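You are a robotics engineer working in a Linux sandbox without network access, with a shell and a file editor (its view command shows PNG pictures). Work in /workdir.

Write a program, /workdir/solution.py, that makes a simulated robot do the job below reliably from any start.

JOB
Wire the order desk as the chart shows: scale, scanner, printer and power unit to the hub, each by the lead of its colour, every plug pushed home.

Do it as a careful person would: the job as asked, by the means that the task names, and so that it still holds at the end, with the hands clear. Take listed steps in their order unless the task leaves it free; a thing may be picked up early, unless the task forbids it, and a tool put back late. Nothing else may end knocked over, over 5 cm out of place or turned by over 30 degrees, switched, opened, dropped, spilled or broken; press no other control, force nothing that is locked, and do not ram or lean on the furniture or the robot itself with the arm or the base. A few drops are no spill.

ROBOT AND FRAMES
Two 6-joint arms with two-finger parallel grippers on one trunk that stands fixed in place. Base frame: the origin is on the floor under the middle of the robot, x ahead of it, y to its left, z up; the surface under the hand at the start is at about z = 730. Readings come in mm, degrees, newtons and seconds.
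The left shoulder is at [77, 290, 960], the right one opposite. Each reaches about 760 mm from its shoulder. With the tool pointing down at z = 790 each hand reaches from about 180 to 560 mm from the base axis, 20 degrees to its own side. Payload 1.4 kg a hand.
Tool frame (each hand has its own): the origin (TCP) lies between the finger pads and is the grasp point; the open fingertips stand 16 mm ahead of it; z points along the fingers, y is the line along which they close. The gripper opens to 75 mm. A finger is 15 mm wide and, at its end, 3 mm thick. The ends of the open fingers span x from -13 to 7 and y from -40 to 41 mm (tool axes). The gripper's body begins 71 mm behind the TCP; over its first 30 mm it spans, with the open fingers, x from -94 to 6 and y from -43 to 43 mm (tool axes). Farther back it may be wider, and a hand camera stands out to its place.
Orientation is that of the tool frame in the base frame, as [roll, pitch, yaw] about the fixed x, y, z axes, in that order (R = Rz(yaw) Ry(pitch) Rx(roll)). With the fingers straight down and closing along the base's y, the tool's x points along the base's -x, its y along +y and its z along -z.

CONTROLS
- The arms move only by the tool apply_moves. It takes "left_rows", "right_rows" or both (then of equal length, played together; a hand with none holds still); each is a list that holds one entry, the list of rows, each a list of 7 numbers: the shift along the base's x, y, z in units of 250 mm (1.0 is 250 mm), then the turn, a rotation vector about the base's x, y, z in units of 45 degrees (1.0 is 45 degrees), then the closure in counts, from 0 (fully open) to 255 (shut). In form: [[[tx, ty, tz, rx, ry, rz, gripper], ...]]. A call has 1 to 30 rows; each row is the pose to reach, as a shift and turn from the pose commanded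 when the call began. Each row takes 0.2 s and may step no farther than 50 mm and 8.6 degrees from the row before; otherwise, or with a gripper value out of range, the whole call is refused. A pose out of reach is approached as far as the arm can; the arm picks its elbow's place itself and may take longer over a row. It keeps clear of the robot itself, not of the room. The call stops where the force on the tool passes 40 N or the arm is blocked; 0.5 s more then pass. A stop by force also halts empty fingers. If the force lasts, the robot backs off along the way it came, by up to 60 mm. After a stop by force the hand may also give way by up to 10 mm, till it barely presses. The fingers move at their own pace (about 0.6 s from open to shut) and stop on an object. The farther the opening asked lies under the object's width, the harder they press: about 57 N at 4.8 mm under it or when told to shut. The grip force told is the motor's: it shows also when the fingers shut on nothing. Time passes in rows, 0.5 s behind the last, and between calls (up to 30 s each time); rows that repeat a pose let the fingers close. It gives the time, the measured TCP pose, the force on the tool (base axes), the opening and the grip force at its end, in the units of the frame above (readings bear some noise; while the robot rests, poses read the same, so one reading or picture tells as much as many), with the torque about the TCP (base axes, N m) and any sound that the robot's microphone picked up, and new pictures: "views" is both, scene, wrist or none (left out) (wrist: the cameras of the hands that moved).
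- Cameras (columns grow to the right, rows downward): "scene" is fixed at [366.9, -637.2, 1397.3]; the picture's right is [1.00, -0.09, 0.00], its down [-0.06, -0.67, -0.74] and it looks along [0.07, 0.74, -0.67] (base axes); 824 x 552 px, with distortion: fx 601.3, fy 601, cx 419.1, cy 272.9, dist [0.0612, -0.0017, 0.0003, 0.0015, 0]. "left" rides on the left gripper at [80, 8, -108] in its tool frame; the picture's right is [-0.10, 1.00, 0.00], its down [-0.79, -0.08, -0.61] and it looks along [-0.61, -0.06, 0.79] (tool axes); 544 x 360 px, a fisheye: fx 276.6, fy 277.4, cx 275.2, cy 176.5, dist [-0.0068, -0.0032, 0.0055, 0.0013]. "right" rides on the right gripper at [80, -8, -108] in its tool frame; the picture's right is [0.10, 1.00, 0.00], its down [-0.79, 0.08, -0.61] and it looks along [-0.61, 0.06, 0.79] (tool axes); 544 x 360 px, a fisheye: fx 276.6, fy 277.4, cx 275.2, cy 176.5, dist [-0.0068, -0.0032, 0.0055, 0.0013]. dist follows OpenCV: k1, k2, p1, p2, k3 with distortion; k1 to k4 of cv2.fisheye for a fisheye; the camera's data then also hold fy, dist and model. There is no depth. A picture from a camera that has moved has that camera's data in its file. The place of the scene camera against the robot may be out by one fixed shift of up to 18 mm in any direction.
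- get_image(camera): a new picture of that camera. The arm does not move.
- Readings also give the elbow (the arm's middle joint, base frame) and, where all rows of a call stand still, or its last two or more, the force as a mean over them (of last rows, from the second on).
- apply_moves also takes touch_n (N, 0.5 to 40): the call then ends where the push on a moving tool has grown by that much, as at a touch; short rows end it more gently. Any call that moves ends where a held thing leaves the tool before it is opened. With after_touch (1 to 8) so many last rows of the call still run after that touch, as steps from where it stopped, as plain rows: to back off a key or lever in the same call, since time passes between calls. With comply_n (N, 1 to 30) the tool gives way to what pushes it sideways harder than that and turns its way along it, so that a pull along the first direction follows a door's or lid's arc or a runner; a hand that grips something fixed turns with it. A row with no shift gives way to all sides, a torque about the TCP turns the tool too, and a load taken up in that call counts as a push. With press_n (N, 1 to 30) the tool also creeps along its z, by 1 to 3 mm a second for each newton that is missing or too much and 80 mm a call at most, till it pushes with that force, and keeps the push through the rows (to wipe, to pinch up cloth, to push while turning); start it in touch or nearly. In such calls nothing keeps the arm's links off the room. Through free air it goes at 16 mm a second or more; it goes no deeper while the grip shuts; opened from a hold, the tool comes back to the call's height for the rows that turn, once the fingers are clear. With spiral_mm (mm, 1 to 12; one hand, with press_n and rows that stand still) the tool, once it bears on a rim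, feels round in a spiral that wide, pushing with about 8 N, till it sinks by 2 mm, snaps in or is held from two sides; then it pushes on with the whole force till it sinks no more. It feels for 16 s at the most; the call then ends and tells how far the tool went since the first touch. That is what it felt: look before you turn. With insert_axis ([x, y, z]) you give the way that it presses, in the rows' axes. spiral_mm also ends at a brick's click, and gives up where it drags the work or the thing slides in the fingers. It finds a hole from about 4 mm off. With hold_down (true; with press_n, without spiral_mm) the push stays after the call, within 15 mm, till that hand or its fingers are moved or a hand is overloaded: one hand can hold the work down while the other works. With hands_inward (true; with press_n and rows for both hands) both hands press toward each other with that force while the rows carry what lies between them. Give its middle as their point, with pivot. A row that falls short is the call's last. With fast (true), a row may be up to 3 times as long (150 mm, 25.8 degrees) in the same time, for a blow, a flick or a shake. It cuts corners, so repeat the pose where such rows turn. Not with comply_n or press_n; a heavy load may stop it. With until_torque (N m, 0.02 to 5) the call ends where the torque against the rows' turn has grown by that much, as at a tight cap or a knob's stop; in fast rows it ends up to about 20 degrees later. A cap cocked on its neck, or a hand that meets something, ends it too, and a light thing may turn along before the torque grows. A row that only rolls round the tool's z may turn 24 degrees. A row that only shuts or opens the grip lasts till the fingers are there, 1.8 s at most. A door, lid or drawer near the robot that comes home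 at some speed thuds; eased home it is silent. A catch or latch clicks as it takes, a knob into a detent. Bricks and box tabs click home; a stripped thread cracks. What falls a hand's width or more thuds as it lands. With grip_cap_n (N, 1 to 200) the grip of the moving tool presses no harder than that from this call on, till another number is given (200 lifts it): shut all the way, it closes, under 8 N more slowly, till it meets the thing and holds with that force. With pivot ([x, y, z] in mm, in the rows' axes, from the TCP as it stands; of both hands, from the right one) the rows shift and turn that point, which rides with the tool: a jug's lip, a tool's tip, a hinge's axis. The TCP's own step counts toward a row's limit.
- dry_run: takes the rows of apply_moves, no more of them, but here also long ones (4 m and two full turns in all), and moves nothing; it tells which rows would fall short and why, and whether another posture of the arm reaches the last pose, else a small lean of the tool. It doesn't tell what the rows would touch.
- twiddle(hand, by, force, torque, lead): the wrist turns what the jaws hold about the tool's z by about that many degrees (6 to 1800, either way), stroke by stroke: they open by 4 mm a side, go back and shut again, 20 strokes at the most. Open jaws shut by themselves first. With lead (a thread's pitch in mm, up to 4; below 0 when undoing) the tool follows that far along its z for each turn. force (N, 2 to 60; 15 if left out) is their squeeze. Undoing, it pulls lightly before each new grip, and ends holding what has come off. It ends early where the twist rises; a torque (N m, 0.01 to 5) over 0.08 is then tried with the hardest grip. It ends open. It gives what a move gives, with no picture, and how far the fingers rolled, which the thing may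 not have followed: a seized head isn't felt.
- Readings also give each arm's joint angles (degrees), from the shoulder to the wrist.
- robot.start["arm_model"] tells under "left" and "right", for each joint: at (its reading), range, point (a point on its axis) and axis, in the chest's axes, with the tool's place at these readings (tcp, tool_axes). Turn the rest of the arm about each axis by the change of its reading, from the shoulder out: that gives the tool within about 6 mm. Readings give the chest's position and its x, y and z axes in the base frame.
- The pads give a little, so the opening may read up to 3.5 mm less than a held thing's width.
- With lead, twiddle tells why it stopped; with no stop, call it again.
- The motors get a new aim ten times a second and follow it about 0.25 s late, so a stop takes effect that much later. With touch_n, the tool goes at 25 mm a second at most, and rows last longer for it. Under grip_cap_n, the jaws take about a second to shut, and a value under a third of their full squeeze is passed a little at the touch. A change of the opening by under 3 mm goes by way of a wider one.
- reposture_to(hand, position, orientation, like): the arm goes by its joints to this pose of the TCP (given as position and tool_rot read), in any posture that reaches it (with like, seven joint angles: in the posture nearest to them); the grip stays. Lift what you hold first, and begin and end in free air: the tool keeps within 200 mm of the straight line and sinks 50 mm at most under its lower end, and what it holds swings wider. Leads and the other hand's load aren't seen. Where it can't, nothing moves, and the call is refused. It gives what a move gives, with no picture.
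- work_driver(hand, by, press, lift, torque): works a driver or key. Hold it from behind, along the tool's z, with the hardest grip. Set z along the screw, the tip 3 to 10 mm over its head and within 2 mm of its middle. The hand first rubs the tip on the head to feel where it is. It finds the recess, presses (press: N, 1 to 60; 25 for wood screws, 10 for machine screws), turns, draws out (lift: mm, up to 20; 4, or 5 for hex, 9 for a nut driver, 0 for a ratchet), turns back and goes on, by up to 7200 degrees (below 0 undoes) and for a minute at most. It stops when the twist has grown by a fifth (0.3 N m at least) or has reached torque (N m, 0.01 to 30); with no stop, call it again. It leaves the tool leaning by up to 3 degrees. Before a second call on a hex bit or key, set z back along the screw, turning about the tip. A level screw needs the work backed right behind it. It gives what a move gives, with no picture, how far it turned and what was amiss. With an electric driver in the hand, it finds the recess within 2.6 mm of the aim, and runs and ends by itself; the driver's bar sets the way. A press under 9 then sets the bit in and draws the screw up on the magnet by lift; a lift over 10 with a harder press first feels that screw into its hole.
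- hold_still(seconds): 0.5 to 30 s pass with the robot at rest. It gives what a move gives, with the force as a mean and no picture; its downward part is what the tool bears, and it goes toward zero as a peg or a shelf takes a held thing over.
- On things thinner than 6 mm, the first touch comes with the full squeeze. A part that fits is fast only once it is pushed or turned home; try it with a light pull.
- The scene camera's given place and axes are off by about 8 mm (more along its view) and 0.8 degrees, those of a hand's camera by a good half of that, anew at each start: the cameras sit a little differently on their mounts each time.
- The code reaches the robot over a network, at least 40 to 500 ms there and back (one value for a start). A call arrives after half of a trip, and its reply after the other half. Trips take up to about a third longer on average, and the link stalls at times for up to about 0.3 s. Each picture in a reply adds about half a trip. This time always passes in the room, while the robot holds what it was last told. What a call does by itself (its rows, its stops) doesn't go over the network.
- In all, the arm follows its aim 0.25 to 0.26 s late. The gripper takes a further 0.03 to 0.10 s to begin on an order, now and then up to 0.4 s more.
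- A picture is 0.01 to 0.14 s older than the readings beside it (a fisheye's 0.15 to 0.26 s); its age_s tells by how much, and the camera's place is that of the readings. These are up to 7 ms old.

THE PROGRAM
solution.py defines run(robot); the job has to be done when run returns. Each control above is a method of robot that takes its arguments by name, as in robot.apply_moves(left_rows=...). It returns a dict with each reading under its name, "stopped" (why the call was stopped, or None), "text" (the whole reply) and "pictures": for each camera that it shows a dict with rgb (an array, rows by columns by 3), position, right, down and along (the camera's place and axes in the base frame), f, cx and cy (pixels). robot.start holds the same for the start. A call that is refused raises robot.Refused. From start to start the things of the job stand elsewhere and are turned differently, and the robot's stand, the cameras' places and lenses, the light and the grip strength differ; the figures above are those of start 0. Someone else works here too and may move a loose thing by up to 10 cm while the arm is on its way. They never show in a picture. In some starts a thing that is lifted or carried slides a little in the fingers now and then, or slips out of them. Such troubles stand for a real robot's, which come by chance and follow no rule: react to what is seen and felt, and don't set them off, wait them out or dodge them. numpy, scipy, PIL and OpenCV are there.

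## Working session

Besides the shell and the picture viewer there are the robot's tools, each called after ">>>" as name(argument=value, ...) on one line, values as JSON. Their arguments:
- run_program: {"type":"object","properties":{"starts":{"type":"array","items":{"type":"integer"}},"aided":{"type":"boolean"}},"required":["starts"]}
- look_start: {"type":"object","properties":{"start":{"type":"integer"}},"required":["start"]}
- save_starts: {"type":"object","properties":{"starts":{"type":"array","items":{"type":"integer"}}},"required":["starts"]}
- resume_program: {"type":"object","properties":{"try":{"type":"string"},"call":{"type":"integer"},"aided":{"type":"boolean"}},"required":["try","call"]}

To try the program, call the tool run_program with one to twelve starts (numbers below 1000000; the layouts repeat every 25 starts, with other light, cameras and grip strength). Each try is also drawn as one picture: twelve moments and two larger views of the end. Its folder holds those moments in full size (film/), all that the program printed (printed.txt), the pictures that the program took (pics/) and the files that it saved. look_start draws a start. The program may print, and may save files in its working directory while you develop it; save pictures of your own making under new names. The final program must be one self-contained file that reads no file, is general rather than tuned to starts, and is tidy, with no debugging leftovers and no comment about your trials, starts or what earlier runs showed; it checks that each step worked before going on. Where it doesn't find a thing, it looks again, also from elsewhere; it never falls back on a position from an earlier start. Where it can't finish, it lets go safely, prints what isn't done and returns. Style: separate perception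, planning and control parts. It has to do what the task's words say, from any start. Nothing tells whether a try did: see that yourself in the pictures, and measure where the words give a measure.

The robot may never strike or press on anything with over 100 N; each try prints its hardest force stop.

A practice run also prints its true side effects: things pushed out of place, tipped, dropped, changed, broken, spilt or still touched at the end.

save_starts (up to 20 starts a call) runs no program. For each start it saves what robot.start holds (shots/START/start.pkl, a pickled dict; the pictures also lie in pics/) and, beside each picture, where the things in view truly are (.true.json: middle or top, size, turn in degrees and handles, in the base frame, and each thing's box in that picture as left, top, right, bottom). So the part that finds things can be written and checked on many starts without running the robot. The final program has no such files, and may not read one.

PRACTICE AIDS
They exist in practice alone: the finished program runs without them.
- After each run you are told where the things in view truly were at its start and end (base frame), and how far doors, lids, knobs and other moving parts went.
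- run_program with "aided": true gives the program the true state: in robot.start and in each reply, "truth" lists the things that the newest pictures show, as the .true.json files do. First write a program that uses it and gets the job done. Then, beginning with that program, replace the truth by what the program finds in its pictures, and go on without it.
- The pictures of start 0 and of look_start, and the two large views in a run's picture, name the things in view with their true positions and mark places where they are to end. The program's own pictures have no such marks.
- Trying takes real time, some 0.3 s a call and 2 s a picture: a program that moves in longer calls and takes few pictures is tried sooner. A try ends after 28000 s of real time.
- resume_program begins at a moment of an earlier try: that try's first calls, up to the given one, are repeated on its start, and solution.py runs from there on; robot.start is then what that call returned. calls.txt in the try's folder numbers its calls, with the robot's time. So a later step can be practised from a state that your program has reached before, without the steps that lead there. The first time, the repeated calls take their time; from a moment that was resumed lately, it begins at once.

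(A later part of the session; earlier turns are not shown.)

```bash
cd /workdir && cat src/c_view.py src/d_fronts.py src/e_hand.py src/f_desk.py
```

```text
# ======================================================================================
# Perception: cameras
# ======================================================================================

class Lens:
    """Fisheye projection of a hand camera, with the ray of every pixel."""

    def __init__(self, picture):
        self.f = np.array([picture["f"], picture["fy"]])
        self.c = np.array([picture["cx"], picture["cy"]])
        self.k = np.asarray(picture["dist"], float)
        self.height, self.width = picture["rgb"].shape[:2]
        grid = np.stack(np.meshgrid(np.arange(self.width), np.arange(self.height)), -1)
        self.rays = self.ray(grid)
        self.usable = np.linalg.norm(grid - self.c, axis=-1) < 0.535 * self.width

    def _stretch(self, angle):
        a = angle * angle
        return 1 + a * (self.k[0] + a * (self.k[1] + a * (self.k[2] + a * self.k[3])))

    def pixel(self, points):
        radius = np.hypot(points[..., 0], points[..., 1]) + 1e-9
        angle = np.minimum(np.arctan2(radius, points[..., 2]), 1.7)
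        return points[..., :2] * (angle * self._stretch(angle) / radius)[..., None] * self.f + self.c

    def ray(self, pixels):
        flat = (np.asarray(pixels, float) - self.c) / self.f
        radius = np.linalg.norm(flat, axis=-1) + 1e-9
        angle = radius
        for _ in range(5):
            angle = radius / self._stretch(angle)
        return np.concatenate([flat * (np.sin(angle) / radius)[..., None], np.cos(angle)[..., None]], -1)

    def holds(self, pixels, margin=0.0):
        return ((pixels[..., 0] >= margin) & (pixels[..., 0] <= self.width - 1 - margin)
                & (pixels[..., 1] >= margin) & (pixels[..., 1] <= self.height - 1 - margin)
                & (np.linalg.norm(pixels - self.c, axis=-1) < 0.535 * self.width - margin))


def read_tool(reply, side):
    R = Rotation.from_euler("xyz", reply[side + "_tool_rot"], degrees=True).as_matrix()
    return Pose(R, reply[side + "_position"])


def read_camera(picture):
    axes = np.array([picture["right"], picture["down"], picture["along"]], float).T
    return Pose(Rotation.from_matrix(axes).as_matrix(), picture["position"])


class View:
    """One picture of a hand camera. `camera` is the best estimate of where it truly was."""

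    def __init__(self, lens, picture, tool, gap):
        self.lens = lens
        self.rgb = picture["rgb"].astype(np.float32)
        self.read = read_camera(picture)
        self.camera = self.read
        self.tool = tool
        self.gap = gap
        self.located = False
        self.spread = None
        self.good = {}
        self.hidden = self.covered = np.zeros(self.rgb.shape[:2], bool)
        self.bright = self.rgb.max(2)
        self.dark = 255.0 - self.rgb.min(2)

    def pixel(self, points):
        return self.lens.pixel(self.camera.into(points))

    def on_level(self, pixels, z):
        rays = self.lens.ray(pixels) @ self.camera.R.T
        return self.camera.p + rays * ((z - self.camera.p[2]) / np.minimum(rays[..., 2], -1e-3))[..., None]


def sample(image, pixels, outside=0.0):
    """Bilinear values of an image at an array of pixels."""
    grid = np.ascontiguousarray(pixels, np.float32)
    grid = grid.reshape(-1, grid.shape[-2], 2)
    values = cv2.remap(image, grid, None, cv2.INTER_LINEAR, borderValue=outside)
    return values.reshape(pixels.shape[:-1] + image.shape[2:])


# ======================================================================================
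# Perception: the devices' fronts, and the camera's place from them
# ======================================================================================

def front_pose(place):
    """Frame of a front at (x, y, yaw): x into the device, y to the left, z up from the desk."""
    return Pose(heading(place[2]), [place[0], place[1], DESK_Z])


def on_front(spots):
    """(left, up) on a front as points of its frame."""
    spots = np.asarray(spots, float)
    return np.concatenate([np.zeros(spots.shape[:-1] + (1,)), spots], -1)


def draw_front(view, front, pose, margin):
    """The front's print as the camera would see it, in a window of the picture: (ink, corner)."""
    outline = view.pixel(pose.out(on_front(front.outline)))
    low = np.maximum(np.floor(outline.min(0)) - margin, 0).astype(int)
    high = np.minimum(np.ceil(outline.max(0)) + margin, [view.lens.width, view.lens.height]).astype(int)
    eye = pose.inv @ view.camera
    if np.any(high - low < 8) or eye.p[0] > -20:
        return None, low
    rays = view.lens.rays[low[1]:high[1], low[0]:high[0]] @ eye.R.T
    spots = eye.p[1:] + rays[..., 1:] * (-eye.p[0] / np.maximum(rays[..., 0], 1e-3))[..., None]
    sight = np.array([0.0, np.clip(eye.p[1], front.right, front.left), SOCKET_HEIGHT]) - eye.p
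    reach = np.linalg.norm(sight)
    slant = np.sqrt(1 - np.minimum((sight[1:] / reach) ** 2, 0.95))
    blur = 0.5 * reach / view.lens.f[0] / slant / PRINT_GRAIN
    ink = cv2.GaussianBlur(np.pad(front.ink, 8), (0, 0), blur[0], sigmaY=blur[1])
    drawn = sample(ink, (np.array([front.left, PRINT_TOP]) - spots) / PRINT_GRAIN + 7.5)
    return cv2.GaussianBlur(drawn, (0, 0), 0.7), low


def likeness_maps(view, front, pose, reach):
    """For each patch of the print in sight: its spot, its expected pixel, its correlation by shift."""
    drawn, corner = draw_front(view, front, pose, 8)
    if drawn is None:
        return []
    seen = view.dark if front.pale else view.bright
    seen = cv2.copyMakeBorder(seen, reach, reach, reach, reach, cv2.BORDER_REPLICATE)
    middles, halves = front.patches[:, :2], front.patches[:, 2:]
    corners = middles[:, None] + halves[:, None] * np.array([[-1, -1], [-1, 1], [1, 1], [1, -1]])
    corners = view.pixel(pose.out(on_front(corners)))
    expected = view.pixel(pose.out(on_front(middles)))
    sizes = np.maximum(np.round(0.5 * (np.abs(corners - expected[:, None]).max(1)
                                       + np.abs(corners - expected[:, None]).mean(1))), 4).astype(int)
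    across = np.linalg.norm(corners[:, 0] - corners[:, 3], axis=1) / (2 * halves[:, 0])
    maps = []
    for spot, pixel, half, scale in zip(middles, expected, sizes, across):
        low, high = np.round(pixel).astype(int) - half, np.round(pixel).astype(int) + half + 1
        if scale < 0.4 or not view.lens.holds(pixel, half.max() + 1) or np.any(low < corner):
            continue
        patch = drawn[low[1] - corner[1]:high[1] - corner[1], low[0] - corner[0]:high[0] - corner[0]]
        if patch.shape != tuple((high - low)[::-1]) or patch.std() < 0.02:
            continue
        if view.covered[low[1]:high[1], low[0]:high[0]].mean() > (0.03 if reach < 6 else 0.8):
            continue
        window = seen[low[1]:high[1] + 2 * reach, low[0]:high[0] + 2 * reach]
        maps.append((spot, pixel, cv2.matchTemplate(window, patch, cv2.TM_CCOEFF_NORMED)))
    return maps


def fine_peak(likeness, row, column):
    """Sub-pixel offset of a correlation peak and the square root of its weight, or None."""
    if not (0 < row < len(likeness) - 1 and 0 < column < len(likeness) - 1):
        return None
    n = likeness[row - 1:row + 2, column - 1:column + 2].astype(float)
    if n[1, 1] < n.max():
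        return None
    slope = np.array([n[1, 2] - n[1, 0], n[2, 1] - n[0, 1]]) / 2
    mixed = (n[0, 2] + n[2, 0] - n[0, 0] - n[2, 2]) / 4
    bend = np.array([[2 * n[1, 1] - n[1, 0] - n[1, 2], mixed], [mixed, 2 * n[1, 1] - n[0, 1] - n[2, 1]]])
    sharpness, axes = np.linalg.eigh(bend)
    sharpness = np.maximum(sharpness, 1e-4)
    offset = axes @ np.clip(axes.T @ slope / sharpness, -0.8, 0.8)
    noise = np.sqrt(0.15 ** 2 + 0.05 * (1.01 - n[1, 1]) / sharpness)
    return offset, axes.T / noise[:, None]


def match_front(view, front, pose, reach):
    """Patches of the print found within `reach` pixels of their place: (spots, pixels, weights)."""
    maps = likeness_maps(view, front, pose, reach)
    if not maps:
        return None
    slack, middle = reach, np.array([reach, reach])
    if reach >= 6:
        slack = 4
        votes = sum(np.maximum(ndimage.maximum_filter(m, 5) - 0.5, 0) ** 2 for _, _, m in maps)
        middle = np.array(np.unravel_index(np.argmax(cv2.GaussianBlur(votes, (0, 0), 1.0)), votes.shape))
    low = np.maximum(middle - slack, 0)
    found = []
    for spot, pixel, likeness in maps:
        near = likeness[low[0]:middle[0] + slack + 1, low[1]:middle[1] + slack + 1]
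        row, column = low + np.unravel_index(np.argmax(near), near.shape)
        peak = fine_peak(likeness, row, column) if likeness[row, column] > 0.72 else None
        if peak is not None:
            found.append((spot, pixel + peak[0] + [column - reach, row - reach], peak[1]))
    if len(found) < (4 if reach >= 6 else 2):
        return None
    return tuple(np.array(column) for column in zip(*found))


def least_squares(residuals, start, information, mean, rounds=6, scale=2.0):
    """Gauss-Newton with a Gaussian prior and Cauchy weights on groups of residuals (rows)."""
    x = np.array(start, float)
    for _ in range(rounds):
        r = residuals(x)
        weight = 1 / np.sqrt(1 + (r ** 2).sum(1, keepdims=True) / scale ** 2)
        J = np.stack([((residuals(x + 0.01 * e) - r) * weight).ravel() / 0.01 for e in np.eye(len(x))], 1)
        total = J.T @ J + information
        step = np.linalg.solve(total, information @ (mean - x) - J.T @ (r * weight).ravel())
        x += step
        if np.abs(step).max() < 0.01:
            break
    return x, np.linalg.inv(total)


# ======================================================================================
# Perception: the hand in its own camera
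# ======================================================================================

def fill_hull(canvas, pixels, value=1):
    hull = cv2.convexHull(np.round(pixels * 16).astype(np.int32))
    cv2.fillConvexPoly(canvas, hull, value, cv2.LINE_8, 4)


def draw_plug(canvas, view, shape, pose):
    for points in (np.vstack([shape.body, (shape.tip, 0, 0)]), np.vstack([shape.boot, shape.tail])):
        fill_hull(canvas, view.pixel(pose.out(points)))


def finger_points(gap, sign):
    return FINGER * [1, sign, 1] + [0, sign * gap / 2, 0]


def draw_fingers(lens, mount, gap, zoom=1):
    """The fingers' silhouette for a camera that sits at `mount` in the tool frame."""
    canvas = np.zeros((lens.height * zoom, lens.width * zoom), np.uint8)
    for sign in (-1, 1):
        pixels = (lens.pixel(mount.into(finger_points(gap, sign))) + 0.5) * zoom - 0.5
        for piece in FINGER_PIECES:
            fill_hull(canvas, pixels[list(piece)])
    return canvas


def hidden_by_hand(lens, mount, gap):
    canvas = draw_fingers(lens, mount, gap)
    reach = max(gap / 2 + 24, 44)
    body = np.array([(x, y, z) for y in np.linspace(-reach, reach, 7) for x, z in ((6, -67), (-30, -130))], float)
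    fill_hull(canvas, lens.pixel(mount.into(body)))
    return (cv2.dilate(canvas, np.ones((3, 3), np.uint8)) > 0) | ~lens.usable


def fit_mount(views, nominal):
    """Where the camera truly sits on the hand, from pictures of the fingertips against the desk."""
    mount = nominal
    for reach in (26, 4, 3):
        tips, pixels = [], []
        for view in views:
            drawn = cv2.resize(draw_fingers(view.lens, mount, view.gap, 4).astype(np.float32),
                               (view.lens.width, view.lens.height), interpolation=cv2.INTER_AREA)
            drawn = cv2.GaussianBlur(1 - drawn, (0, 0), 0.8)
            light = view.bright
            for sign in (-1, 1):
                tip = np.array([6, sign * (view.gap / 2 + 1.2), 12])
                pixel = view.lens.pixel(mount.into(tip))
                x, y = np.round(pixel).astype(int)
                window = light[y - 14 - reach:y + 15 + reach, x - 12 - reach:x + 13 + reach]
                likeness = cv2.matchTemplate(window, drawn[y - 14:y + 15, x - 12:x + 13], cv2.TM_CCOEFF_NORMED)
                row, column = np.unravel_index(np.argmax(likeness), likeness.shape)
                peak = fine_peak(likeness, row, column) if likeness.max() > 0.75 else None
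                if peak is not None:
                    tips.append(tip)
                    pixels.append(pixel + peak[0] + [column - reach, row - reach])
        if len({np.sign(tip[1]) for tip in tips}) < 2:
            return None
        tips, pixels, lens = np.array(tips), np.array(pixels), views[0].lens
        step, _ = least_squares(lambda x: (lens.pixel(nominal.nudged(x).into(tips)) - pixels) / 0.3,
                                nominal.step_to(mount), np.diag(1 / np.repeat([0.3, 4.0], 3) ** 2), np.zeros(6),
                                rounds=12, scale=10.0 if reach > 6 else 2.0)
        mount = nominal.nudged(step)
    return mount


# ======================================================================================
# Perception: the map of the desk
# ======================================================================================

def tints(view):
    """For each colour of lead, a picture of how strongly a pixel shows it (about 0 to 1)."""
    if not hasattr(view, "tints"):
        rays = view.lens.rays[::6, ::6] @ view.camera.R.T
        reach = (DESK_Z - view.camera.p[2]) / np.minimum(rays[..., 2], -1e-3)
        ground = view.camera.p + rays * reach[..., None]
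        on_desk = ((ground[..., 0] > 230) & (ground[..., 0] < 480) & (np.abs(ground[..., 1]) < 380)
                   & ~view.hidden[::6, ::6])
        coarse = view.rgb[::6, ::6]
        grey = np.median(coarse[on_desk if on_desk.sum() > 100 else view.lens.usable[::6, ::6]], axis=0)
        r, g, b = np.moveaxis(view.rgb / grey, -1, 0)
        floor = np.maximum(np.maximum(r, g), b) + 0.15
        view.balanced = view.rgb / grey
        view.tints = {"red": (r - np.maximum(g, b) - np.abs(g - b)) / floor,
                      "yellow": (np.minimum(r, g) - b - 0.5 * np.abs(r - g)) / floor,
                      "blue": (b - r - 0.5 * np.maximum(g - b, 0)) / floor,
                      "white": np.minimum(np.minimum(r, g), b) - 1.0}
    return view.tints


def strip_blobs(view, colour):
    """Pixels of the flat blobs of a colour that may be a socket's strip."""
    mask = ((tints(view)[colour] > 0.25) & ~view.hidden).astype(np.uint8)
    _, _, stats, centres = cv2.connectedComponentsWithStats(mask)
    return [centre for (_, _, w, h, area), centre in zip(stats[1:], centres[1:])
            if 20 < area < 1500 and 9 < w < 90 and w > 1.2 * h and area > 0.3 * w * h]


def guess_front(view, front):
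    """Likely places of a front, best first, from the strips of its colours and the print round them."""
    seen = view.dark if front.pale else view.bright
    seen = cv2.GaussianBlur(seen, (0, 0), 0.7)
    ink = np.minimum(seen - cv2.blur(cv2.erode(seen, np.ones((15, 15))), (15, 15)), 50) * ~view.hidden
    grain, slack = 1.25, 3
    wanted = cv2.resize(front.ink, None, fx=PRINT_GRAIN / grain, fy=PRINT_GRAIN / grain, interpolation=cv2.INTER_AREA)
    wanted = cv2.GaussianBlur(wanted, (0, 0), 0.8)
    lefts = front.left - grain * (np.arange(-slack, wanted.shape[1] + slack) + 0.5)
    ups = PRINT_TOP - grain * (np.arange(-slack, wanted.shape[0] + slack) + 0.5)
    spots = on_front(np.stack(np.meshgrid(lefts, ups), -1))
    guesses = []
    for colour, left in front.sockets.items():
        for pixel in strip_blobs(view, colour) if colour != "white" else ():
            best = (0.0, None)
            for lift in (np.arange(-4, 5, 2) if view.located else np.arange(-24, 25, 3)):
                strip = view.on_level(pixel, DESK_Z + STRIP_HEIGHT + lift)
                if not (350 < strip[0] < 720 and abs(strip[1]) < 520):
                    continue
                for yaw in (np.arange(-36, 37, 4) if front.pale else np.arange(-9, 10, 3)):
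                    R = heading(yaw)
                    pose = Pose(R, strip - R @ [0, left, STRIP_HEIGHT])
                    likeness = cv2.matchTemplate(sample(ink, view.pixel(pose.out(spots))), wanted, cv2.TM_CCOEFF_NORMED)
                    if likeness.max() > best[0]:
                        best = (likeness.max(), np.array([pose.p[0], pose.p[1], yaw]))
            if best[0] > 0.4:
                guesses.append(best)
    return [place for _, place in sorted(guesses, key=lambda guess: -guess[0])]


class Desk:
    """The fronts' places (x, y, yaw) with their joint covariance, refined by every picture."""

    def __init__(self):
        self.names = []
        self.places = np.zeros((0, 3))
        self.covariance = np.zeros((0, 0))
        self.seated = set()

    def copy(self):
        other = Desk()
        other.seated = self.seated
        other.names, other.places, other.covariance = list(self.names), self.places.copy(), self.covariance.copy()
        return other

    def pose(self, name):
        return front_pose(self.places[self.names.index(name)])

    def knows(self, port):
        return FRONTS[port.device].body in self.names

    def socket(self, port):
        """Frame of a socket's mouth, x pointing into it; also the pose of a plug that is home in it."""
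        front = FRONTS[port.device]
        return self.pose(front.body) @ Pose(None, [-RIM, front.sockets[port.colour], SOCKET_HEIGHT])

    def clearance(self, points):
        """The least distance from points to the devices; below zero within one."""
        least = np.inf
        for name in self.names:
            local = self.pose(name).into(points)
            for low, high in BOXES[name]:
                beyond = np.maximum(low - local, local - high)
                least = min(least, (np.linalg.norm(np.maximum(beyond, 0), axis=1) + np.minimum(beyond.max(1), 0)).min())
        return least

    def mask_seated(self, view):
        canvas = np.zeros(view.hidden.shape, np.uint8)
        for port in filter(self.knows, self.seated):
            draw_plug(canvas, view, port.shape, self.socket(port))
        view.covered = view.hidden | (canvas > 0)

    def boxes(self):
        """The corners of each box of the known devices."""
        return [self.pose(name).out(box(*corners)) for name in self.names for corners in BOXES[name]]

    def add(self, name, place):
        self.names.append(name)
        self.places = np.vstack([self.places, place])
        self.covariance = np.pad(self.covariance, (0, 3))
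        self.loosen(name, 15.0, 5.0)

    def forget(self, name):
        index = self.names.index(name)
        keep = np.arange(len(self.covariance)) // 3 != index
        self.covariance = self.covariance[np.ix_(keep, keep)]
        self.places = np.delete(self.places, index, 0)
        del self.names[index]

    def loosen(self, name, shift, swing):
        index = 3 * self.names.index(name) + np.arange(3)
        self.covariance[index, index] += np.array([shift, shift, swing]) ** 2

    def locate(self, view, doubt):
        """Moves view.camera to where the print says it was; `doubt` is its (degrees, mm) beforehand."""
        if not self.names:
            return False
        guess, pivot = view.camera, view.tool.p
        size = 6 + self.places.size
        information = np.zeros((size, size))
        information[:6, :6] = np.diag(1 / np.repeat(doubt, 3) ** 2)
        information[6:, 6:] = np.linalg.inv(self.covariance + np.diag(np.tile([0.05, 0.05, 0.02], len(self.names)) ** 2))
        mean = np.r_[np.zeros(6), self.places.ravel()]
        x, covariance, matches = mean, None, {}

        def misses(x, name):
            spots, pixels, weights = matches[name]
            index = 6 + 3 * self.names.index(FRONTS[name].body)
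            points = guess.nudged(x[:6], pivot).into(front_pose(x[index:index + 3]).out(on_front(spots)))
            return np.einsum("nij,nj->ni", weights, view.lens.pixel(points) - pixels)

        for reach in (26 if doubt[0] > 1.0 else 12, 8, 3, 2):
            view.camera = guess.nudged(x[:6], pivot)
            self.mask_seated(view)
            places = dict(zip(self.names, x[6:].reshape(-1, 3)))
            matches = {name: match_front(view, front, front_pose(places[front.body]), reach)
                       for name, front in FRONTS.items() if front.body in places}
            matches = {name: match for name, match in matches.items() if match is not None}
            if sum(len(match[0]) for match in matches.values()) < 5:
                view.camera = guess
                return False
            for scale in ((30.0, 8.0, 3.0) if reach > 6 else (2.0,)):
                x, covariance = least_squares(lambda x: np.vstack([misses(x, name) for name in matches]),
                                              x, information, mean, 3, scale)
        good = {name: int((np.linalg.norm(misses(x, name), axis=1) < 3).sum()) for name in matches}
        if sum(good.values()) < 7:
            view.camera = guess
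            return False
        view.camera, view.spread, view.located = guess.nudged(x[:6], pivot), covariance[:6, :6], True
        view.good = good
        self.places, self.covariance = x[6:].reshape(-1, 3), covariance[6:, 6:]
        return True

    def discover(self, view, doubt):
        """Adds the fronts that a picture shows and the map lacks, or has at a place that they have left."""
        for name, front in BODIES.items():
            if name in self.names and (name == "bank" or not view.located or view.good.get(name, 0) >= 4):
                continue
            for place in guess_front(view, front)[:2]:
                trial, before = self.copy(), dict(vars(view))
                if name in trial.names:
                    trial.forget(name)
                trial.add(name, place)
                if trial.locate(view, (1.1, 3.0) if view.located else doubt) \
                        and view.good.get(front.name, 0) >= min(0.65 * len(front.patches), 10 if front.pale else 16):
                    vars(self).update(vars(trial))
                    break
                vars(view).update(before)
```

```bash
cd /workdir && cat src/g_plugs.py src/h_find.py; cut -c1-200 src/b_print.py | head -20; cat rv.py; cat probe.py
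```

```text
# ======================================================================================
# Perception: plugs
# ======================================================================================

def contrast(view, colour):
    """A picture in which a lead of this colour is brighter than anything round it."""
    tints(view)
    r, g, b = np.moveaxis(view.balanced, -1, 0)
    mixes = {"red": lambda: r - (g + b) / 2, "yellow": lambda: (r + g) / 2 - b,
             "blue": lambda: b - r, "white": lambda: np.minimum(np.minimum(r, g), b)}
    return np.ascontiguousarray(mixes[colour](), np.float32)


def outline(view, shape, pose, count=56):
    """Points of the body's silhouette: (points in the plug's frame, their pixels, outward normals)."""
    pixels = view.pixel(pose.out(shape.body))
    ring = cv2.convexHull(pixels.astype(np.float32), returnPoints=False).ravel()
    ring = np.r_[ring, ring[0]]
    run = np.r_[0, np.cumsum(np.linalg.norm(np.diff(pixels[ring], axis=0), axis=1))]
    at = (np.arange(count) + 0.5) * run[-1] / count
    points = np.stack([np.interp(at, run, axis) for axis in shape.body[ring].T], 1)
    ahead, behind = (np.stack([np.interp((at + d) % run[-1], run, axis) for axis in pixels[ring].T], 1) for d in (1, -1))
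    normals = unit(ahead - behind)[:, ::-1] * [1, -1]
    pixels = view.pixel(pose.out(points))
    normals *= np.sign(((pixels - pixels.mean(0)) * normals).sum())
    boot = cv2.convexHull(view.pixel(pose.out(np.vstack([shape.boot, shape.tail]))).astype(np.float32))
    free = np.array([cv2.pointPolygonTest(boot, (float(x), float(y)), True) < -1.5 for x, y in pixels + normals])
    return points[free], pixels[free], normals[free]


def find_edges(view, image, shape, pose, reach, held):
    """Where the silhouette is seen: (points in the plug's frame, seen pixels, normals), and the share seen."""
    points, pixels, normals = outline(view, shape, pose)
    usable = view.lens.holds(pixels, reach + 2)
    if not held:
        usable &= sample(view.hidden.astype(np.float32), pixels[None])[0] == 0
    points, pixels, normals = points[usable], pixels[usable], normals[usable]
    if len(points) < 8:
        return None, 0.0
    steps = np.arange(-reach - 2, reach + 2.01, 0.25)
    along = normals[:, ::-1] * [1, -1]
    profiles = sum(sample(image, pixels[:, None] + normals[:, None] * steps[:, None] + along[:, None] * side)
                   for side in (-1, 0, 1)) / 3
    fall = -ndimage.gaussian_filter1d(profiles, 3.0, axis=1, order=1)[:, 7:-7] * 4
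    steps = steps[7:-7]
    best = np.argmax(fall * np.exp(-0.5 * (steps / (1.2 * reach)) ** 2), axis=1)
    rows = np.arange(len(best))
    for _ in range(4):
        best = np.clip(best, 1, len(steps) - 2)
        best += np.argmax(np.stack([fall[rows, best + d] for d in (-1, 0, 1)]), 0) - 1
    inner = (best > 0) & (best < len(steps) - 1)
    best = np.clip(best, 1, len(steps) - 2)
    before, peak, after = (fall[rows, best + d] for d in (-1, 0, 1))
    offsets = steps[best] + 0.125 * np.clip((after - before) / np.maximum(2 * peak - before - after, 1e-9), -1, 1)
    strong = inner & (peak > max(0.12 * np.percentile(peak, 75), 0.02))
    return (points[strong], (pixels + normals * offsets[:, None])[strong], normals[strong]), len(points)


def fit_plug(view, colour, shape, guess, doubt, reaches, held=False):
    """Fits a plug's pose to its silhouette in a picture.

    `doubt` is the spread of the guess in the plug's own axes: three turns about the middle of its
    body, three shifts. Blur may swell the silhouette a little. Returns the pose and the share of
    the silhouette that agrees with it.
    """
    middle = np.array([-shape.length * (0.63 if held else 0.5), 0, 0])
    image = contrast(view, colour)
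    information = np.diag(1 / np.r_[doubt, 0.4 if held else 0.1] ** 2)
    x, share = np.zeros(7), 0.0

    def posed(x):
        return guess @ Pose().nudged(x[:6], middle)

    def misses(x):
        points, pixels, normals = edges
        return (((view.pixel(posed(x).out(points)) - pixels) * normals).sum(1)[:, None] + x[6]) / 0.5

    for reach in reaches:
        edges, count = find_edges(view, image, shape, posed(x), reach, held)
        if edges is None or not len(edges[0]):
            return guess, 0.0
        x, _ = least_squares(misses, x, information, np.zeros(7), 4, 0.7 * reach)
        share = (np.abs(misses(x)) < 1.6).sum() / count
    return posed(x), float(share)


@dataclass(eq=False)
class Plug:
    """A plug as seen: `score` tells how well (0 to 1), `grain` how finely (mm to the pixel)."""
    colour: str
    shape: Shape
    pose: Pose
    score: float
    grain: float

    @property
    def middle(self):
        return self.pose.out([-self.shape.length / 2, 0, 0])


def lying(shape, middle, yaw):
    """Pose of a plug that lies on the desk with the middle of its body over a point."""
    R = heading(yaw)
    return Pose(R, np.array([middle[0], middle[1], DESK_Z + shape.height / 2 + 0.4]) + R[:, 0] * shape.length / 2)


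def draw_boxes(canvas, view, boxes):
    """Fills what convex things (given by their corners) hide of a picture."""
    for corners in boxes:
        inner = np.linspace(0, 1, 5)[:, None, None, None]
        points = view.camera.into((corners[:, None] * inner + corners[None] * (1 - inner)).reshape(-1, 3))
        points = points[points[:, 2] > 0.25 * np.linalg.norm(points, axis=1)]
        if len(points) > 3:
            fill_hull(canvas, view.lens.pixel(points))


def covers(view, desk):
    """For each colour, how much of each pixel its lead covers; and which pixels show the bare desk or leads."""
    blocked = view.hidden.astype(np.uint8)
    draw_boxes(blocked, view, desk.boxes())
    rays = view.lens.rays @ view.camera.R.T
    ground = view.camera.p + rays * ((DESK_Z - view.camera.p[2]) / np.minimum(rays[..., 2], -1e-3))[..., None]
    local = desk.pose("bank").into(ground)
    clear = (blocked == 0) & (local[..., 0] > -300) & (local[..., 0] < 90) & (np.abs(local[..., 1] - 30) < 480)
    found, coloured = {}, np.zeros_like(clear)
    for colour in ("red", "yellow", "blue"):
        tinted = (cv2.GaussianBlur(tints(view)[colour], (0, 0), 0.8) > 0.17) & clear
        strength = contrast(view, colour)
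        full = cv2.dilate(cv2.GaussianBlur(strength, (0, 0), 1.0), np.ones((9, 9)))
        found[colour] = np.clip((strength / np.maximum(full, 0.25) - 0.2) / 0.45, 0, 1) * tinted
        coloured |= tinted
    pale = cv2.GaussianBlur(contrast(view, "white"), (0, 0), 0.6)
    bare = clear & ~ndimage.binary_dilation(coloured, iterations=3) & (pale > 0.5)
    for _ in range(3):
        plain = cv2.GaussianBlur(pale * bare, (0, 0), 12) / (cv2.GaussianBlur(bare.astype(np.float32), (0, 0), 12) + 1e-4)
        strength = pale / np.maximum(plain, 0.5) - 1
        bare &= ~ndimage.binary_dilation(strength > 0.15, iterations=2)
    full = cv2.dilate(strength * clear, np.ones((9, 9)))
    found["white"] = np.clip((strength / np.maximum(full, 0.4) - 0.2) / 0.4, 0, 1) * (clear & ~coloured)
    for port in filter(desk.knows, desk.seated):
        mask = np.zeros_like(blocked)
        fill_hull(mask, view.pixel(desk.socket(port).out(port.shape.body * [1.1, 1.3, 1.3])))
        found[port.colour][mask > 0] = 0
    return {colour: cover.astype(np.float32) for colour, cover in found.items()}, clear


def from_above(view, image, low, size, grain=1.0, z=DESK_Z + 5.0):
    """A picture laid out on a level: rows run along x, columns along y, from the corner `low`."""
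    x, y = np.meshgrid(*(low[k] + grain * np.arange(size[k]) for k in (0, 1)), indexing="ij")
    return sample(image, view.pixel(np.stack([x, y, np.full_like(x, z)], -1)))


def plug_stencil(shape, yaw, ray, half=36):
    """Weights that score a lying plug's look from above along a ray: its parts count for, their surround against."""
    pose = lying(shape, (0, 0), yaw)
    parts = []
    for points in (shape.body, np.vstack([shape.boot, shape.tail]), shape.tail * [-1, 1, 1] - [shape.length, 0, 0]):
        points = pose.out(points)
        flat = points[:, :2] + ray[:2] * ((DESK_Z + 5.0 - points[:, 2]) / ray[2])[:, None]
        canvas = np.zeros((2 * half + 1,) * 2, np.uint8)
        fill_hull(canvas, flat[:, ::-1] + half)
        parts.append(canvas)
    body, tail, nose = parts
    disc = cv2.getStructuringElement(cv2.MORPH_ELLIPSE, (9, 9))
    surround = cv2.dilate(body, disc) & ~body & ~cv2.dilate(tail, disc[2:7, 2:7]) & 1
    tail = tail & ~body & 1
    return sum(weight * part.astype(np.float32) / max(int(part.sum()), 1)
               for weight, part in ((0.8, body), (0.2, tail), (-0.8, surround), (-0.2, nose)))


def find_plugs(view, cover, colour, shapes):
    """The lying plugs of one colour in a picture. For each place, every shape that may lie there."""
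    low = view.camera.p[:2] - 400
    top = from_above(view, cover, low, (800, 800))
    thick = cv2.GaussianBlur(top, (0, 0), 4.0)
    peaks = np.argwhere((thick == cv2.dilate(thick, np.ones((25, 25)))) & (thick > 0.5))
    top = np.pad(top, 48)
    plugs, tried = [], []
    for row, column in peaks[np.argsort(-thick[tuple(peaks.T)])]:
        spot = np.array([low[0] + row, low[1] + column, DESK_Z + 5.0])
        ray = spot - view.camera.p
        grain = ray @ ray / -ray[2] / view.lens.f[0]
        if grain > 2.3 or len(tried) > 7 or any(np.linalg.norm(other - spot) < 10 for other in tried):
            continue
        tried.append(spot)
        window = top[row:row + 97, column:column + 97]
        for shape in shapes:
            def match(yaw):
                scores = cv2.matchTemplate(window, plug_stencil(shape, yaw, ray), cv2.TM_CCORR)
                return scores.max(), yaw, np.unravel_index(np.argmax(scores), scores.shape)

            _, yaw, _ = max(map(match, range(-180, 180, 15)))
            score, yaw, at = max(map(match, range(yaw - 9, yaw + 10, 3)))
            if score > 0.45:
                pose = lying(shape, spot[:2] + at - 12, yaw)
                pose, share = fit_plug(view, colour, shape, pose, (3, 1.5, 6, 3, 3, 0.3), (3, 2))
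                plugs.append(Plug(colour, shape, pose, 0.5 * (score + share), grain))
    return [plug for plug in plugs if plug.score > 0.55]


def filled(view, desk, port):
    """Whether a picture shows a plug in a port's socket; None where it cannot tell."""
    socket = desk.socket(port)
    eye = socket.into(view.camera.p)
    if not view.located or view.good.get(port.device, 0) < 2 or np.linalg.norm(eye) > 340 or abs(eye[1]) > -0.9 * eye[0]:
        return None
    pixels = view.pixel(socket.out([(x, y, port.shape.height / 2 - 1) for x in range(-14, -3, 2) for y in (-3, 0, 3)]))
    if not view.lens.holds(pixels, 3).all() or sample(ndimage.binary_dilation(view.hidden, iterations=3) * 1.0, pixels[None]).any():
        return None
    share = np.mean(sample(tints(view)[port.colour], pixels[None]) > (-0.25 if port.colour == "white" else 0.15))
    return True if share > 0.6 else False if share < 0.3 else None


class Sighting:
    """What one picture shows of the leads that lie on the desk."""

    def __init__(self, view, desk, colours=tuple(WIRING)):
        self.view = view
        self.covers, self.clear = covers(view, desk)
        self.plugs = []
        for colour in colours:
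            shapes = {port.shape for port in PORTS if port.colour == colour and port not in desk.seated}
            self.plugs += find_plugs(view, self.covers[colour], colour, shapes) if shapes else []


def loose_plugs(sightings, ports):
    """The plugs for these ports, as {port: plug}. Of two like plugs the left one is for the left port."""
    chosen = {}
    for colour in WIRING:
        wanted = [port for port in ports if port.colour == colour]
        seen = [plug for sighting in sightings for plug in sighting.plugs if plug.colour == colour]
        options = [[None] + [plug for plug in seen if plug.shape is port.shape] for port in wanted]
        best, pick = 0.0, ()
        for plugs in itertools.product(*options):
            found = [plug for plug in plugs if plug is not None]
            if len(found) == 2 and np.linalg.norm(found[0].middle - found[1].middle) < 18:
                continue
            merit = sum(plug.score - 0.08 * plug.grain - 0.4 for plug in found)
            if merit > best:
                best, pick = merit, plugs
        if len(pick) == 2 and wanted[0].shape is wanted[1].shape and None not in pick:
            pick = sorted(pick, key=lambda plug: -plug.middle[1])
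        chosen.update({port: plug for port, plug in zip(wanted, pick) if plug is not None})
    return chosen


def lead_at(sightings, points, plug):
    """How much of a lead, other than this plug, lies at each of some points (0 to 1; 0.2 where unseen)."""
    amount = np.full(len(points), 0.2)
    for sighting in sorted(sightings, key=lambda sighting: -np.linalg.norm(sighting.view.camera.p - points[0])):
        view = sighting.view
        pixels = view.pixel(points)[None]
        own = np.zeros(view.hidden.shape, np.uint8)
        draw_plug(own, view, plug.shape, plug.pose)
        own = cv2.dilate(own, np.ones((5, 5), np.uint8))
        cover = sum(cover * (1 - own if colour == plug.colour else 1) for colour, cover in sighting.covers.items())
        seen = sample(sighting.clear.astype(np.float32), pixels)[0] > 0.9
        amount[seen] = np.minimum(sample(cover, pixels)[0], 1)[seen]
    return amount


# ======================================================================================
# The print on each front (words, socket mouths, colour strips): a picture with four levels
# of ink, PRINT_GRAIN mm to the pixel, four pixels to the byte, compressed.
# ======================================================================================

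PRINT = {
    "hub": """
eNrtmjFv20YUx9+xEQmIQJ0hMWoL1S0ZkiHWVzh5iIcsLmAZSAzUGdxBNiAuHZSisi7fgC0qFWgWD3bRyEC9aJCCWPRHuCyZOUgB6i4ZGEBUIbLv
jrSiNrFhAlFSNPwDguTH44/v3r33aFEHkOqTFlk7+5RZI6sXjcwc9QG2nzCAMsACQDy4hIbr7N+D9dYTRpxwHweWgdiF4Gh4ETsXBkwPQxtIwKDO
oR1Bwr56wSKTFyQt6QEAPT2yjTAcwxI4jPStMPSl+XoJB+7jhyvoa2kNSvHMrIbDTX/HAy1EtiCeshbwfBrKqwnk4LEwYjfWPcMvOQzZnHgZy1fT
dEIXZ8NuQwVu4VlEuirVg3lGbTJENznU3djv3WIF6l9ZHJyI7WdUfCgjHcMFypEt3TDVFcE59HTfEnIyNdpa00YbkYfH0ncGW6AfCqh7MfsYp9eF
LCc9V7HdaJKUQdcQkJNsF9lGZO+Sril0jyK7ikHUXNKJ/EaHduUHc12ANYzZNYyxvDYZ7Cu2mLAfxuynnTfsDtQohogyh327oEZXlb3+kyLhecU9
KB/H7PoqaJKt2VXF7k/YZzHp1mRMJmycesdkh7y9OMWmga3iAnnElr9mEZv6TLF1HrGDhlo0ynXPeE0quJbtpWn2cQXge/NRk+/RxprWJ2fZ5mNk
UbeQ/TDHJzmovcJ3g5fjPFEUOthxjfDQR1s7V5ywe+tDHFQzmo0f9mjoa8Ev8foshlz5XSkOoWo8j9gwHyi/Tbui2KNS5DemJea3J9lmY8LGHJRs
rfnoV5sebKEnPK4eS9SiRBpDVRu0z6zLkk1HAZuO96AEhr+h2NrpG78baiW0P9lTO495MrDOKtp0ZZ5g8gdQJSMvttKip2ooZNM5iP4YfV2xSThh
d+URMsTqc3herqUR+b2KiSTzm4zWe6wKTsTeQrbMb+vgiC+x6fzG4Zi9yJZDJ2sJptA8ErI6l36LOGeP0Yx12cVpU1aT1RNlvcV2Vy1ew6MFXHkf
2Bs21rJk1ydsbFgYKZcE2JBoo6SddQ6nYdnmYGOIp5iIKkSNrX4aQAFj3QHdLYSBFjclyUaehXHyoDDtN4aU4zXrjIbhsoCoLrGXyT4osNxM8RBy
Xtwdhyo797GTYnIUp9hx7bSBTthb8gwccA2uYxtu4RyvxZn8B8AO9lmMk30N9P2o/5cx5+6vqm6eKZWgFLXNjDzBxopagAeg74EuLr6NyLvAxbeP
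"""replay helpers: looks of a run"""
import glob,pickle,json
_src=''.join(open(f).read() for f in sorted(glob.glob('/workdir/src/*.py')))
open('/tmp/all_src.py','w').write(_src)
exec(compile(_src,'/tmp/all_src.py','exec'))
np.set_printoptions(precision=2,suppress=True,linewidth=200)
from mont import mont
SH={s.name:s for s in(USB_A,USB_C,JACK,BARREL,NETWORK)}
_L={}
class Run:
    def __init__(s,d):
        s.d=d='/workdir/runs/'+d;s.looks=pickle.load(open(d+'/looks.pkl','rb'))
        fs=[f for f in sorted(glob.glob(d+'/pics/*.png'),key=lambda f:int(f.split('/')[-1].split('_')[0])) if '/000_' not in f and 'scene' not in f]
        s.files=dict(zip([l['n'] for l in s.looks],fs));s.by={l['n']:l for l in s.looks}
        if len(fs)!=len(s.looks): print('count mismatch',d,len(fs),len(s.looks))
    def view(s,n):
        l=s.by[n];f=s.files[n];p=json.load(open(f[:-4]+'.json'));p=p.get('camera',p);p['rgb']=cv2.imread(f)[:,:,::-1].copy()
        k=(p['f'],p['cx'],p['cy'])
        if k not in _L:_L[k]=Lens(p)
        cam=Pose(*l['camera']);mount=Pose(*l['mount'])
        v=View(_L[k],p,cam@mount.inv,l['gap']);v.camera=cam;v.mount=mount;v.located=l['located'];v.l=l;v.n=n
        h=hidden_by_hand(v.lens,mount,v.gap).astype(np.uint8)
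        v.load=l['load'] and Plug(l['load'][0],SH[l['load'][1]],Pose(*l['load'][2]),1,0)
        if v.load: draw_plug(h,v,v.load.shape,v.tool@v.load.pose)
        v.hidden=v.covered=h>0
        D=Desk();D.names=list(l['names']);D.places=l['places'].copy();D.covariance=l['cov'].copy();D.seated={PORTS[i] for i in l['seated']};v.desk=D
        return v
TOT={47:USB_A,44:USB_C,52:JACK,48:BARREL,51:NETWORK}
def true_plugs(T):
    R=[]
    for t in T:
        if t['name'].endswith(' plug') and 'size' in t and int(max(t['size'])) in TOT:
            sh=TOT[int(max(t['size']))];H=heading(t['yaw']+90,90-t.get('tilt',90))
            R.append(Plug(t['name'][:-5],sh,Pose(H,np.array(t['centre'])+H[:,0]*(max(t['size'])/2-sh.tip)),1,0))
    return R
def crop(v,centre,half=(34,34),k=5,poses=(),gamma=.75,text=''):
    c=np.round(centre).astype(int);a=c-half
    M=np.array([[k,0,-a[0]*k],[0,k,-a[1]*k]],float)
    im=cv2.warpAffine((255*(np.clip(v.rgb,0,255)/255)**gamma).astype(np.uint8),M,(2*half[0]*k,2*half[1]*k),flags=cv2.INTER_CUBIC)[:,:,::-1].copy()
    for (sh,P),col in zip(poses,((0,255,0),(255,0,255),(255,255,0))):
        for px in outline(v,sh,P)[1]: cv2.circle(im,tuple(np.round((px-a)*k).astype(int)),1,col,-1)
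    im=im[::-1,::-1].copy();cv2.putText(im,text or str(v.n),(4,14),0,.45,(0,255,255),1);return im
def grid(ims,cols,out='/workdir/v/a.png'):
    ims=list(ims)
    while len(ims)%cols: ims.append(np.zeros_like(ims[0]))
    cv2.imwrite(out,np.vstack([np.hstack(ims[i:i+cols]) for i in range(0,len(ims),cols)]))
def map_offset(r):
    """true frame -> map frame, from lying plugs seen at the hover (xy shift and yaw about the bank), using the last map"""
    A=[];B=[]
    for l in r.looks[::3]:
        if l['load'] or not l['located'] or l['gap']<45: continue
        v=r.view(l['n'])
        for p in true_plugs(l['truth']):
            if p.middle[2]>740 or not v.lens.holds(v.pixel(p.middle),25) or np.linalg.norm(p.middle-v.camera.p)>300 or p.colour=='white': continue
            P,s=fit_plug(v,p.colour,p.shape,p.pose,(2,1,2,4,4,.3),(6,3,2))
            if s>.9: A.append(p.middle);B.append(P.out([-p.shape.length/2,0,0]))
        if len(A)>30: break
    A=np.array(A);B=np.array(B);a=A.mean(0);b=B.mean(0);X=A-a;Y=B-b
    th=np.degrees(np.arctan2((X[:,0]*Y[:,1]-X[:,1]*Y[:,0]).sum(),(X[:,:2]*Y[:,:2]).sum()));R=heading(th)
    M=Pose(R,(b-R@a)*[1,1,0]);return M,(M.out(A)-B).std(0)
def held_truth(v,M):
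    P=[p for p in true_plugs(v.l['truth']) if p.colour==v.load.colour and p.shape is v.load.shape]
    return min((M@p.pose for p in P),key=lambda Q:np.linalg.norm(Q.p-v.tool.p),default=None)
import sys,subprocess
subprocess.run(['python','/workdir/build.py','dev']+sys.argv[2:])
open('/workdir/solution.py','a').write(open(sys.argv[1]).read())
```

```bash
cd /workdir && ls -lat /tmp/*.py | head; tail -80 solution.py; ls runs | tail -30; nproc; free -g
```

```text
-rw-r--r-- 1 agent agent 88915 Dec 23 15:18 /tmp/all_src.py
-rw-r--r-- 1 agent agent  1697 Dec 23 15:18 /tmp/q.py
-rw-r--r-- 1 agent agent  2068 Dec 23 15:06 /tmp/p1.py
    _S['looks'].append(dict(n=_S['n'], side=hand.side, camera=_p(view.camera), mount=_p(hand.mount), read=_p(hand.read), gap=hand.gap, located=view.located,
        names=list(desk.names), places=desk.places.copy(), cov=desk.covariance.copy(), seated=[PORTS.index(p) for p in desk.seated], truth=_S['truth'],
        load=hand.load and (hand.load.colour, hand.load.shape.name, _p(hand.load.pose))))
    pickle.dump(_S['looks'], open('looks.pkl', 'wb'))
def note_load(hand, view, tool, pose, share, slipped, slipped_share):
    d = lambda P: (lambda Q: '%s %s' % (Q.p.round(1), turn_vector(Q.R).round(1)))((tool @ hand.load.pose).inv @ P)
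    note('  load gap %.1f' % hand.gap, 'tight %.2f' % share, d(pose), 'loose %.2f' % slipped_share, d(slipped))
def note_step(job, step):
    g = step.grip
    note('STEP #%d t=%.0f real=%.0f' % (_S['n'], _S['t'], time.time() - _S['t0']), step.port.colour, step.port.device, step.side, 'tilt %.0f' % (90 + pitch_of(g.R[:, 2]) if g.R[0, 2] > 0 else -90 - pitch_of(g.R[:, 2])), 'cost %.1f' % step.cost,
         step.plug.middle.round(0), 'yaw %.0f' % yaw_of(step.plug.pose.R[:, 0]), 'RELAY %s' % step.spot.p.round(0) if step.spot is not None else '')
def note_plugs(job, plugs):
    note('PLUGS', ' '.join('%s/%s(%d,%d|%d|%.2f)' % (q.colour[0], q.device[:3], *p.middle[:2], yaw_of(p.pose.R[:, 0]), p.score) for q, p in plugs.items()), 'missing', [q.colour + q.device for q in job.open_ports if q not in plugs])
    note(' map', job.desk.names, job.desk.places.round(1).tolist())
def note_home(job, hand, port):
    job.check_load(hand)
    Q = job.desk.socket(port).inv @ hand.tool @ hand.load.pose
    note('HOME', port.colour, port.device, hand.side, Q.p, ang(Q))
def _seat(job, view, port):
    S = job.desk.socket(port)
    P, share = fit_plug([view], port.colour, port.shape, S, (0.5, 1, 1, 4, 0.7, 0.7), False, (4, 2))
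    return '%s/%s %s %.2f' % (port.colour[0], port.device[:3], S.into(P.p).round(1), share)
def note_seat(job, hand, port): note('SEAT', _seat(job, hand.look(job.desk), port))
def note_all_seats(job, view): note('SEATS', ' | '.join(_seat(job, view, p) for p in PORTS if job.desk.knows(p)))
def _state(o):
    return {k: (('Pose', v.R, v.p) if isinstance(v, Pose) else v) for k, v in vars(o).items() if k not in ('robot', 'lens', 'linkage', 'reply', 'load')}
def checkpoint(job):
    d = job.desk
    pickle.dump(dict(hands={s: _state(h) for s, h in job.hands.items()}, desk=(d.names, d.places, d.covariance, [PORTS.index(p) for p in d.seated]), n=_S['n']), open('ck_%d.pkl' % _S['n'], 'wb'))
    note('CHECKPOINT', _S['n'])
def resumed(job, robot):
    if RESUME:
        c = pickle.load(open(RESUME, 'rb')); _S['n'] = c['n']
        for s, h in job.hands.items():
            for k, v in c['hands'][s].items(): setattr(h, k, Pose(v[1], v[2]) if isinstance(v, tuple) and v[0] == 'Pose' else v)
        d = job.desk; d.names, d.places, d.covariance = c['desk'][:3]; d.seated.update(PORTS[i] for i in c['desk'][3])
        job.find_bank = lambda: True
    return job

def run(robot):
    robot = Spy(robot)
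    job = Job(robot)
    job.find_bank()
    for s in job.STATIONS: job.look_from(s)
    hand, desk = job.hands["right"], job.desk
    B = desk.pose("bank")
    goal = facing(B.out([-60, 7, 55]), -8, 42)
    note("angles", hand.angles, "->", hand.linkage.solve(hand.as_read(goal), hand.angles), job.planner.strain("right", goal))
    note(robot.dry_run(**hand._rows([hand.as_read(goal)]))["text"])
    note(robot.dry_run(**hand._rows([hand.as_read(p) for p in between(hand.target, goal, 40, 7)]))["text"])
    job.travel(hand, goal)
    note("reached", hand.tool.step_to(goal), hand.angles)
    job.look_from(("left", 300))
    hand = job.hands["left"]
    def rep():
        B = desk.pose("bank"); S = B.inv @ desk.pose("scale")
        note("SCALE", S.p, "yaw %.1f" % yaw_of(S.R[:, 0]), "room", [round(job.planner.room(desk.socket(PORTS[4]) @ grip_on(USB_C, t, b), 13), 1) for t, b in ((42, 23), (50, 27))])
    for y in (200, 390):
        if "scale" not in desk.names: job.look_from(("left", y), 175, 10)
    rep()
    for k in range(2):
        S = desk.pose("scale")
        def tool(depth, left):
            return S @ facing([depth, left, 52], 0, 62) @ Pose(None, [0, 0, -16])
        hand.counts = 255.0
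        job.travel(hand, tool(-25, 120))
        hand.look(desk); S = desk.pose("scale")
        hand.move(tool(-8, 120), pace=5, rest=1)
        d = np.array([np.cos(.4), np.sin(.4), 0])
        poses = [tool(-4, 120)] * 3 + [tool(-4 + s * d[0], 120 + s * d[1]) for s in np.arange(2, 15, 2)]
        F = [S.R @ d * f for f in (4, 8, 11, 13, 14, 15, 15, 15, 15, 15)]
        st = hand.follow(poses, F, [0, 0, 16])
        note("tip", S.into(hand.tool.out([0, 0, 16])), st)
        if not st: hand.follow([poses[-1]] * 4, [F[-1] * k for k in (.6, .3, .1, 0)], [0, 0, 16])
        note("tip", S.into(hand.tool.out([0, 0, 16])))
        hand.move(tool(-30, 120), pace=8)
        desk.forget("scale")
        for y in (250, 200, 390):
            if "scale" not in desk.names: job.look_from(("left", y))
        rep()
006_start0
006_start14
007_start0
008_start0
009_start0
010_start0
011_start0
011_start1
011_start10
011_start12
011_start17
011_start23
011_start3
011_start4
012_start0
012_start1
012_start2
012_start3
012_start4
012_start5
012_start6
012_start7
013_start0
013_start1
013_start14
013_start19
014_start0
014_start4
015_start0
015_start4
2
               total        used        free      shared  buff/cache   available
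Mem:               3           0           3           0           0           3
Swap:              0           0           0
```

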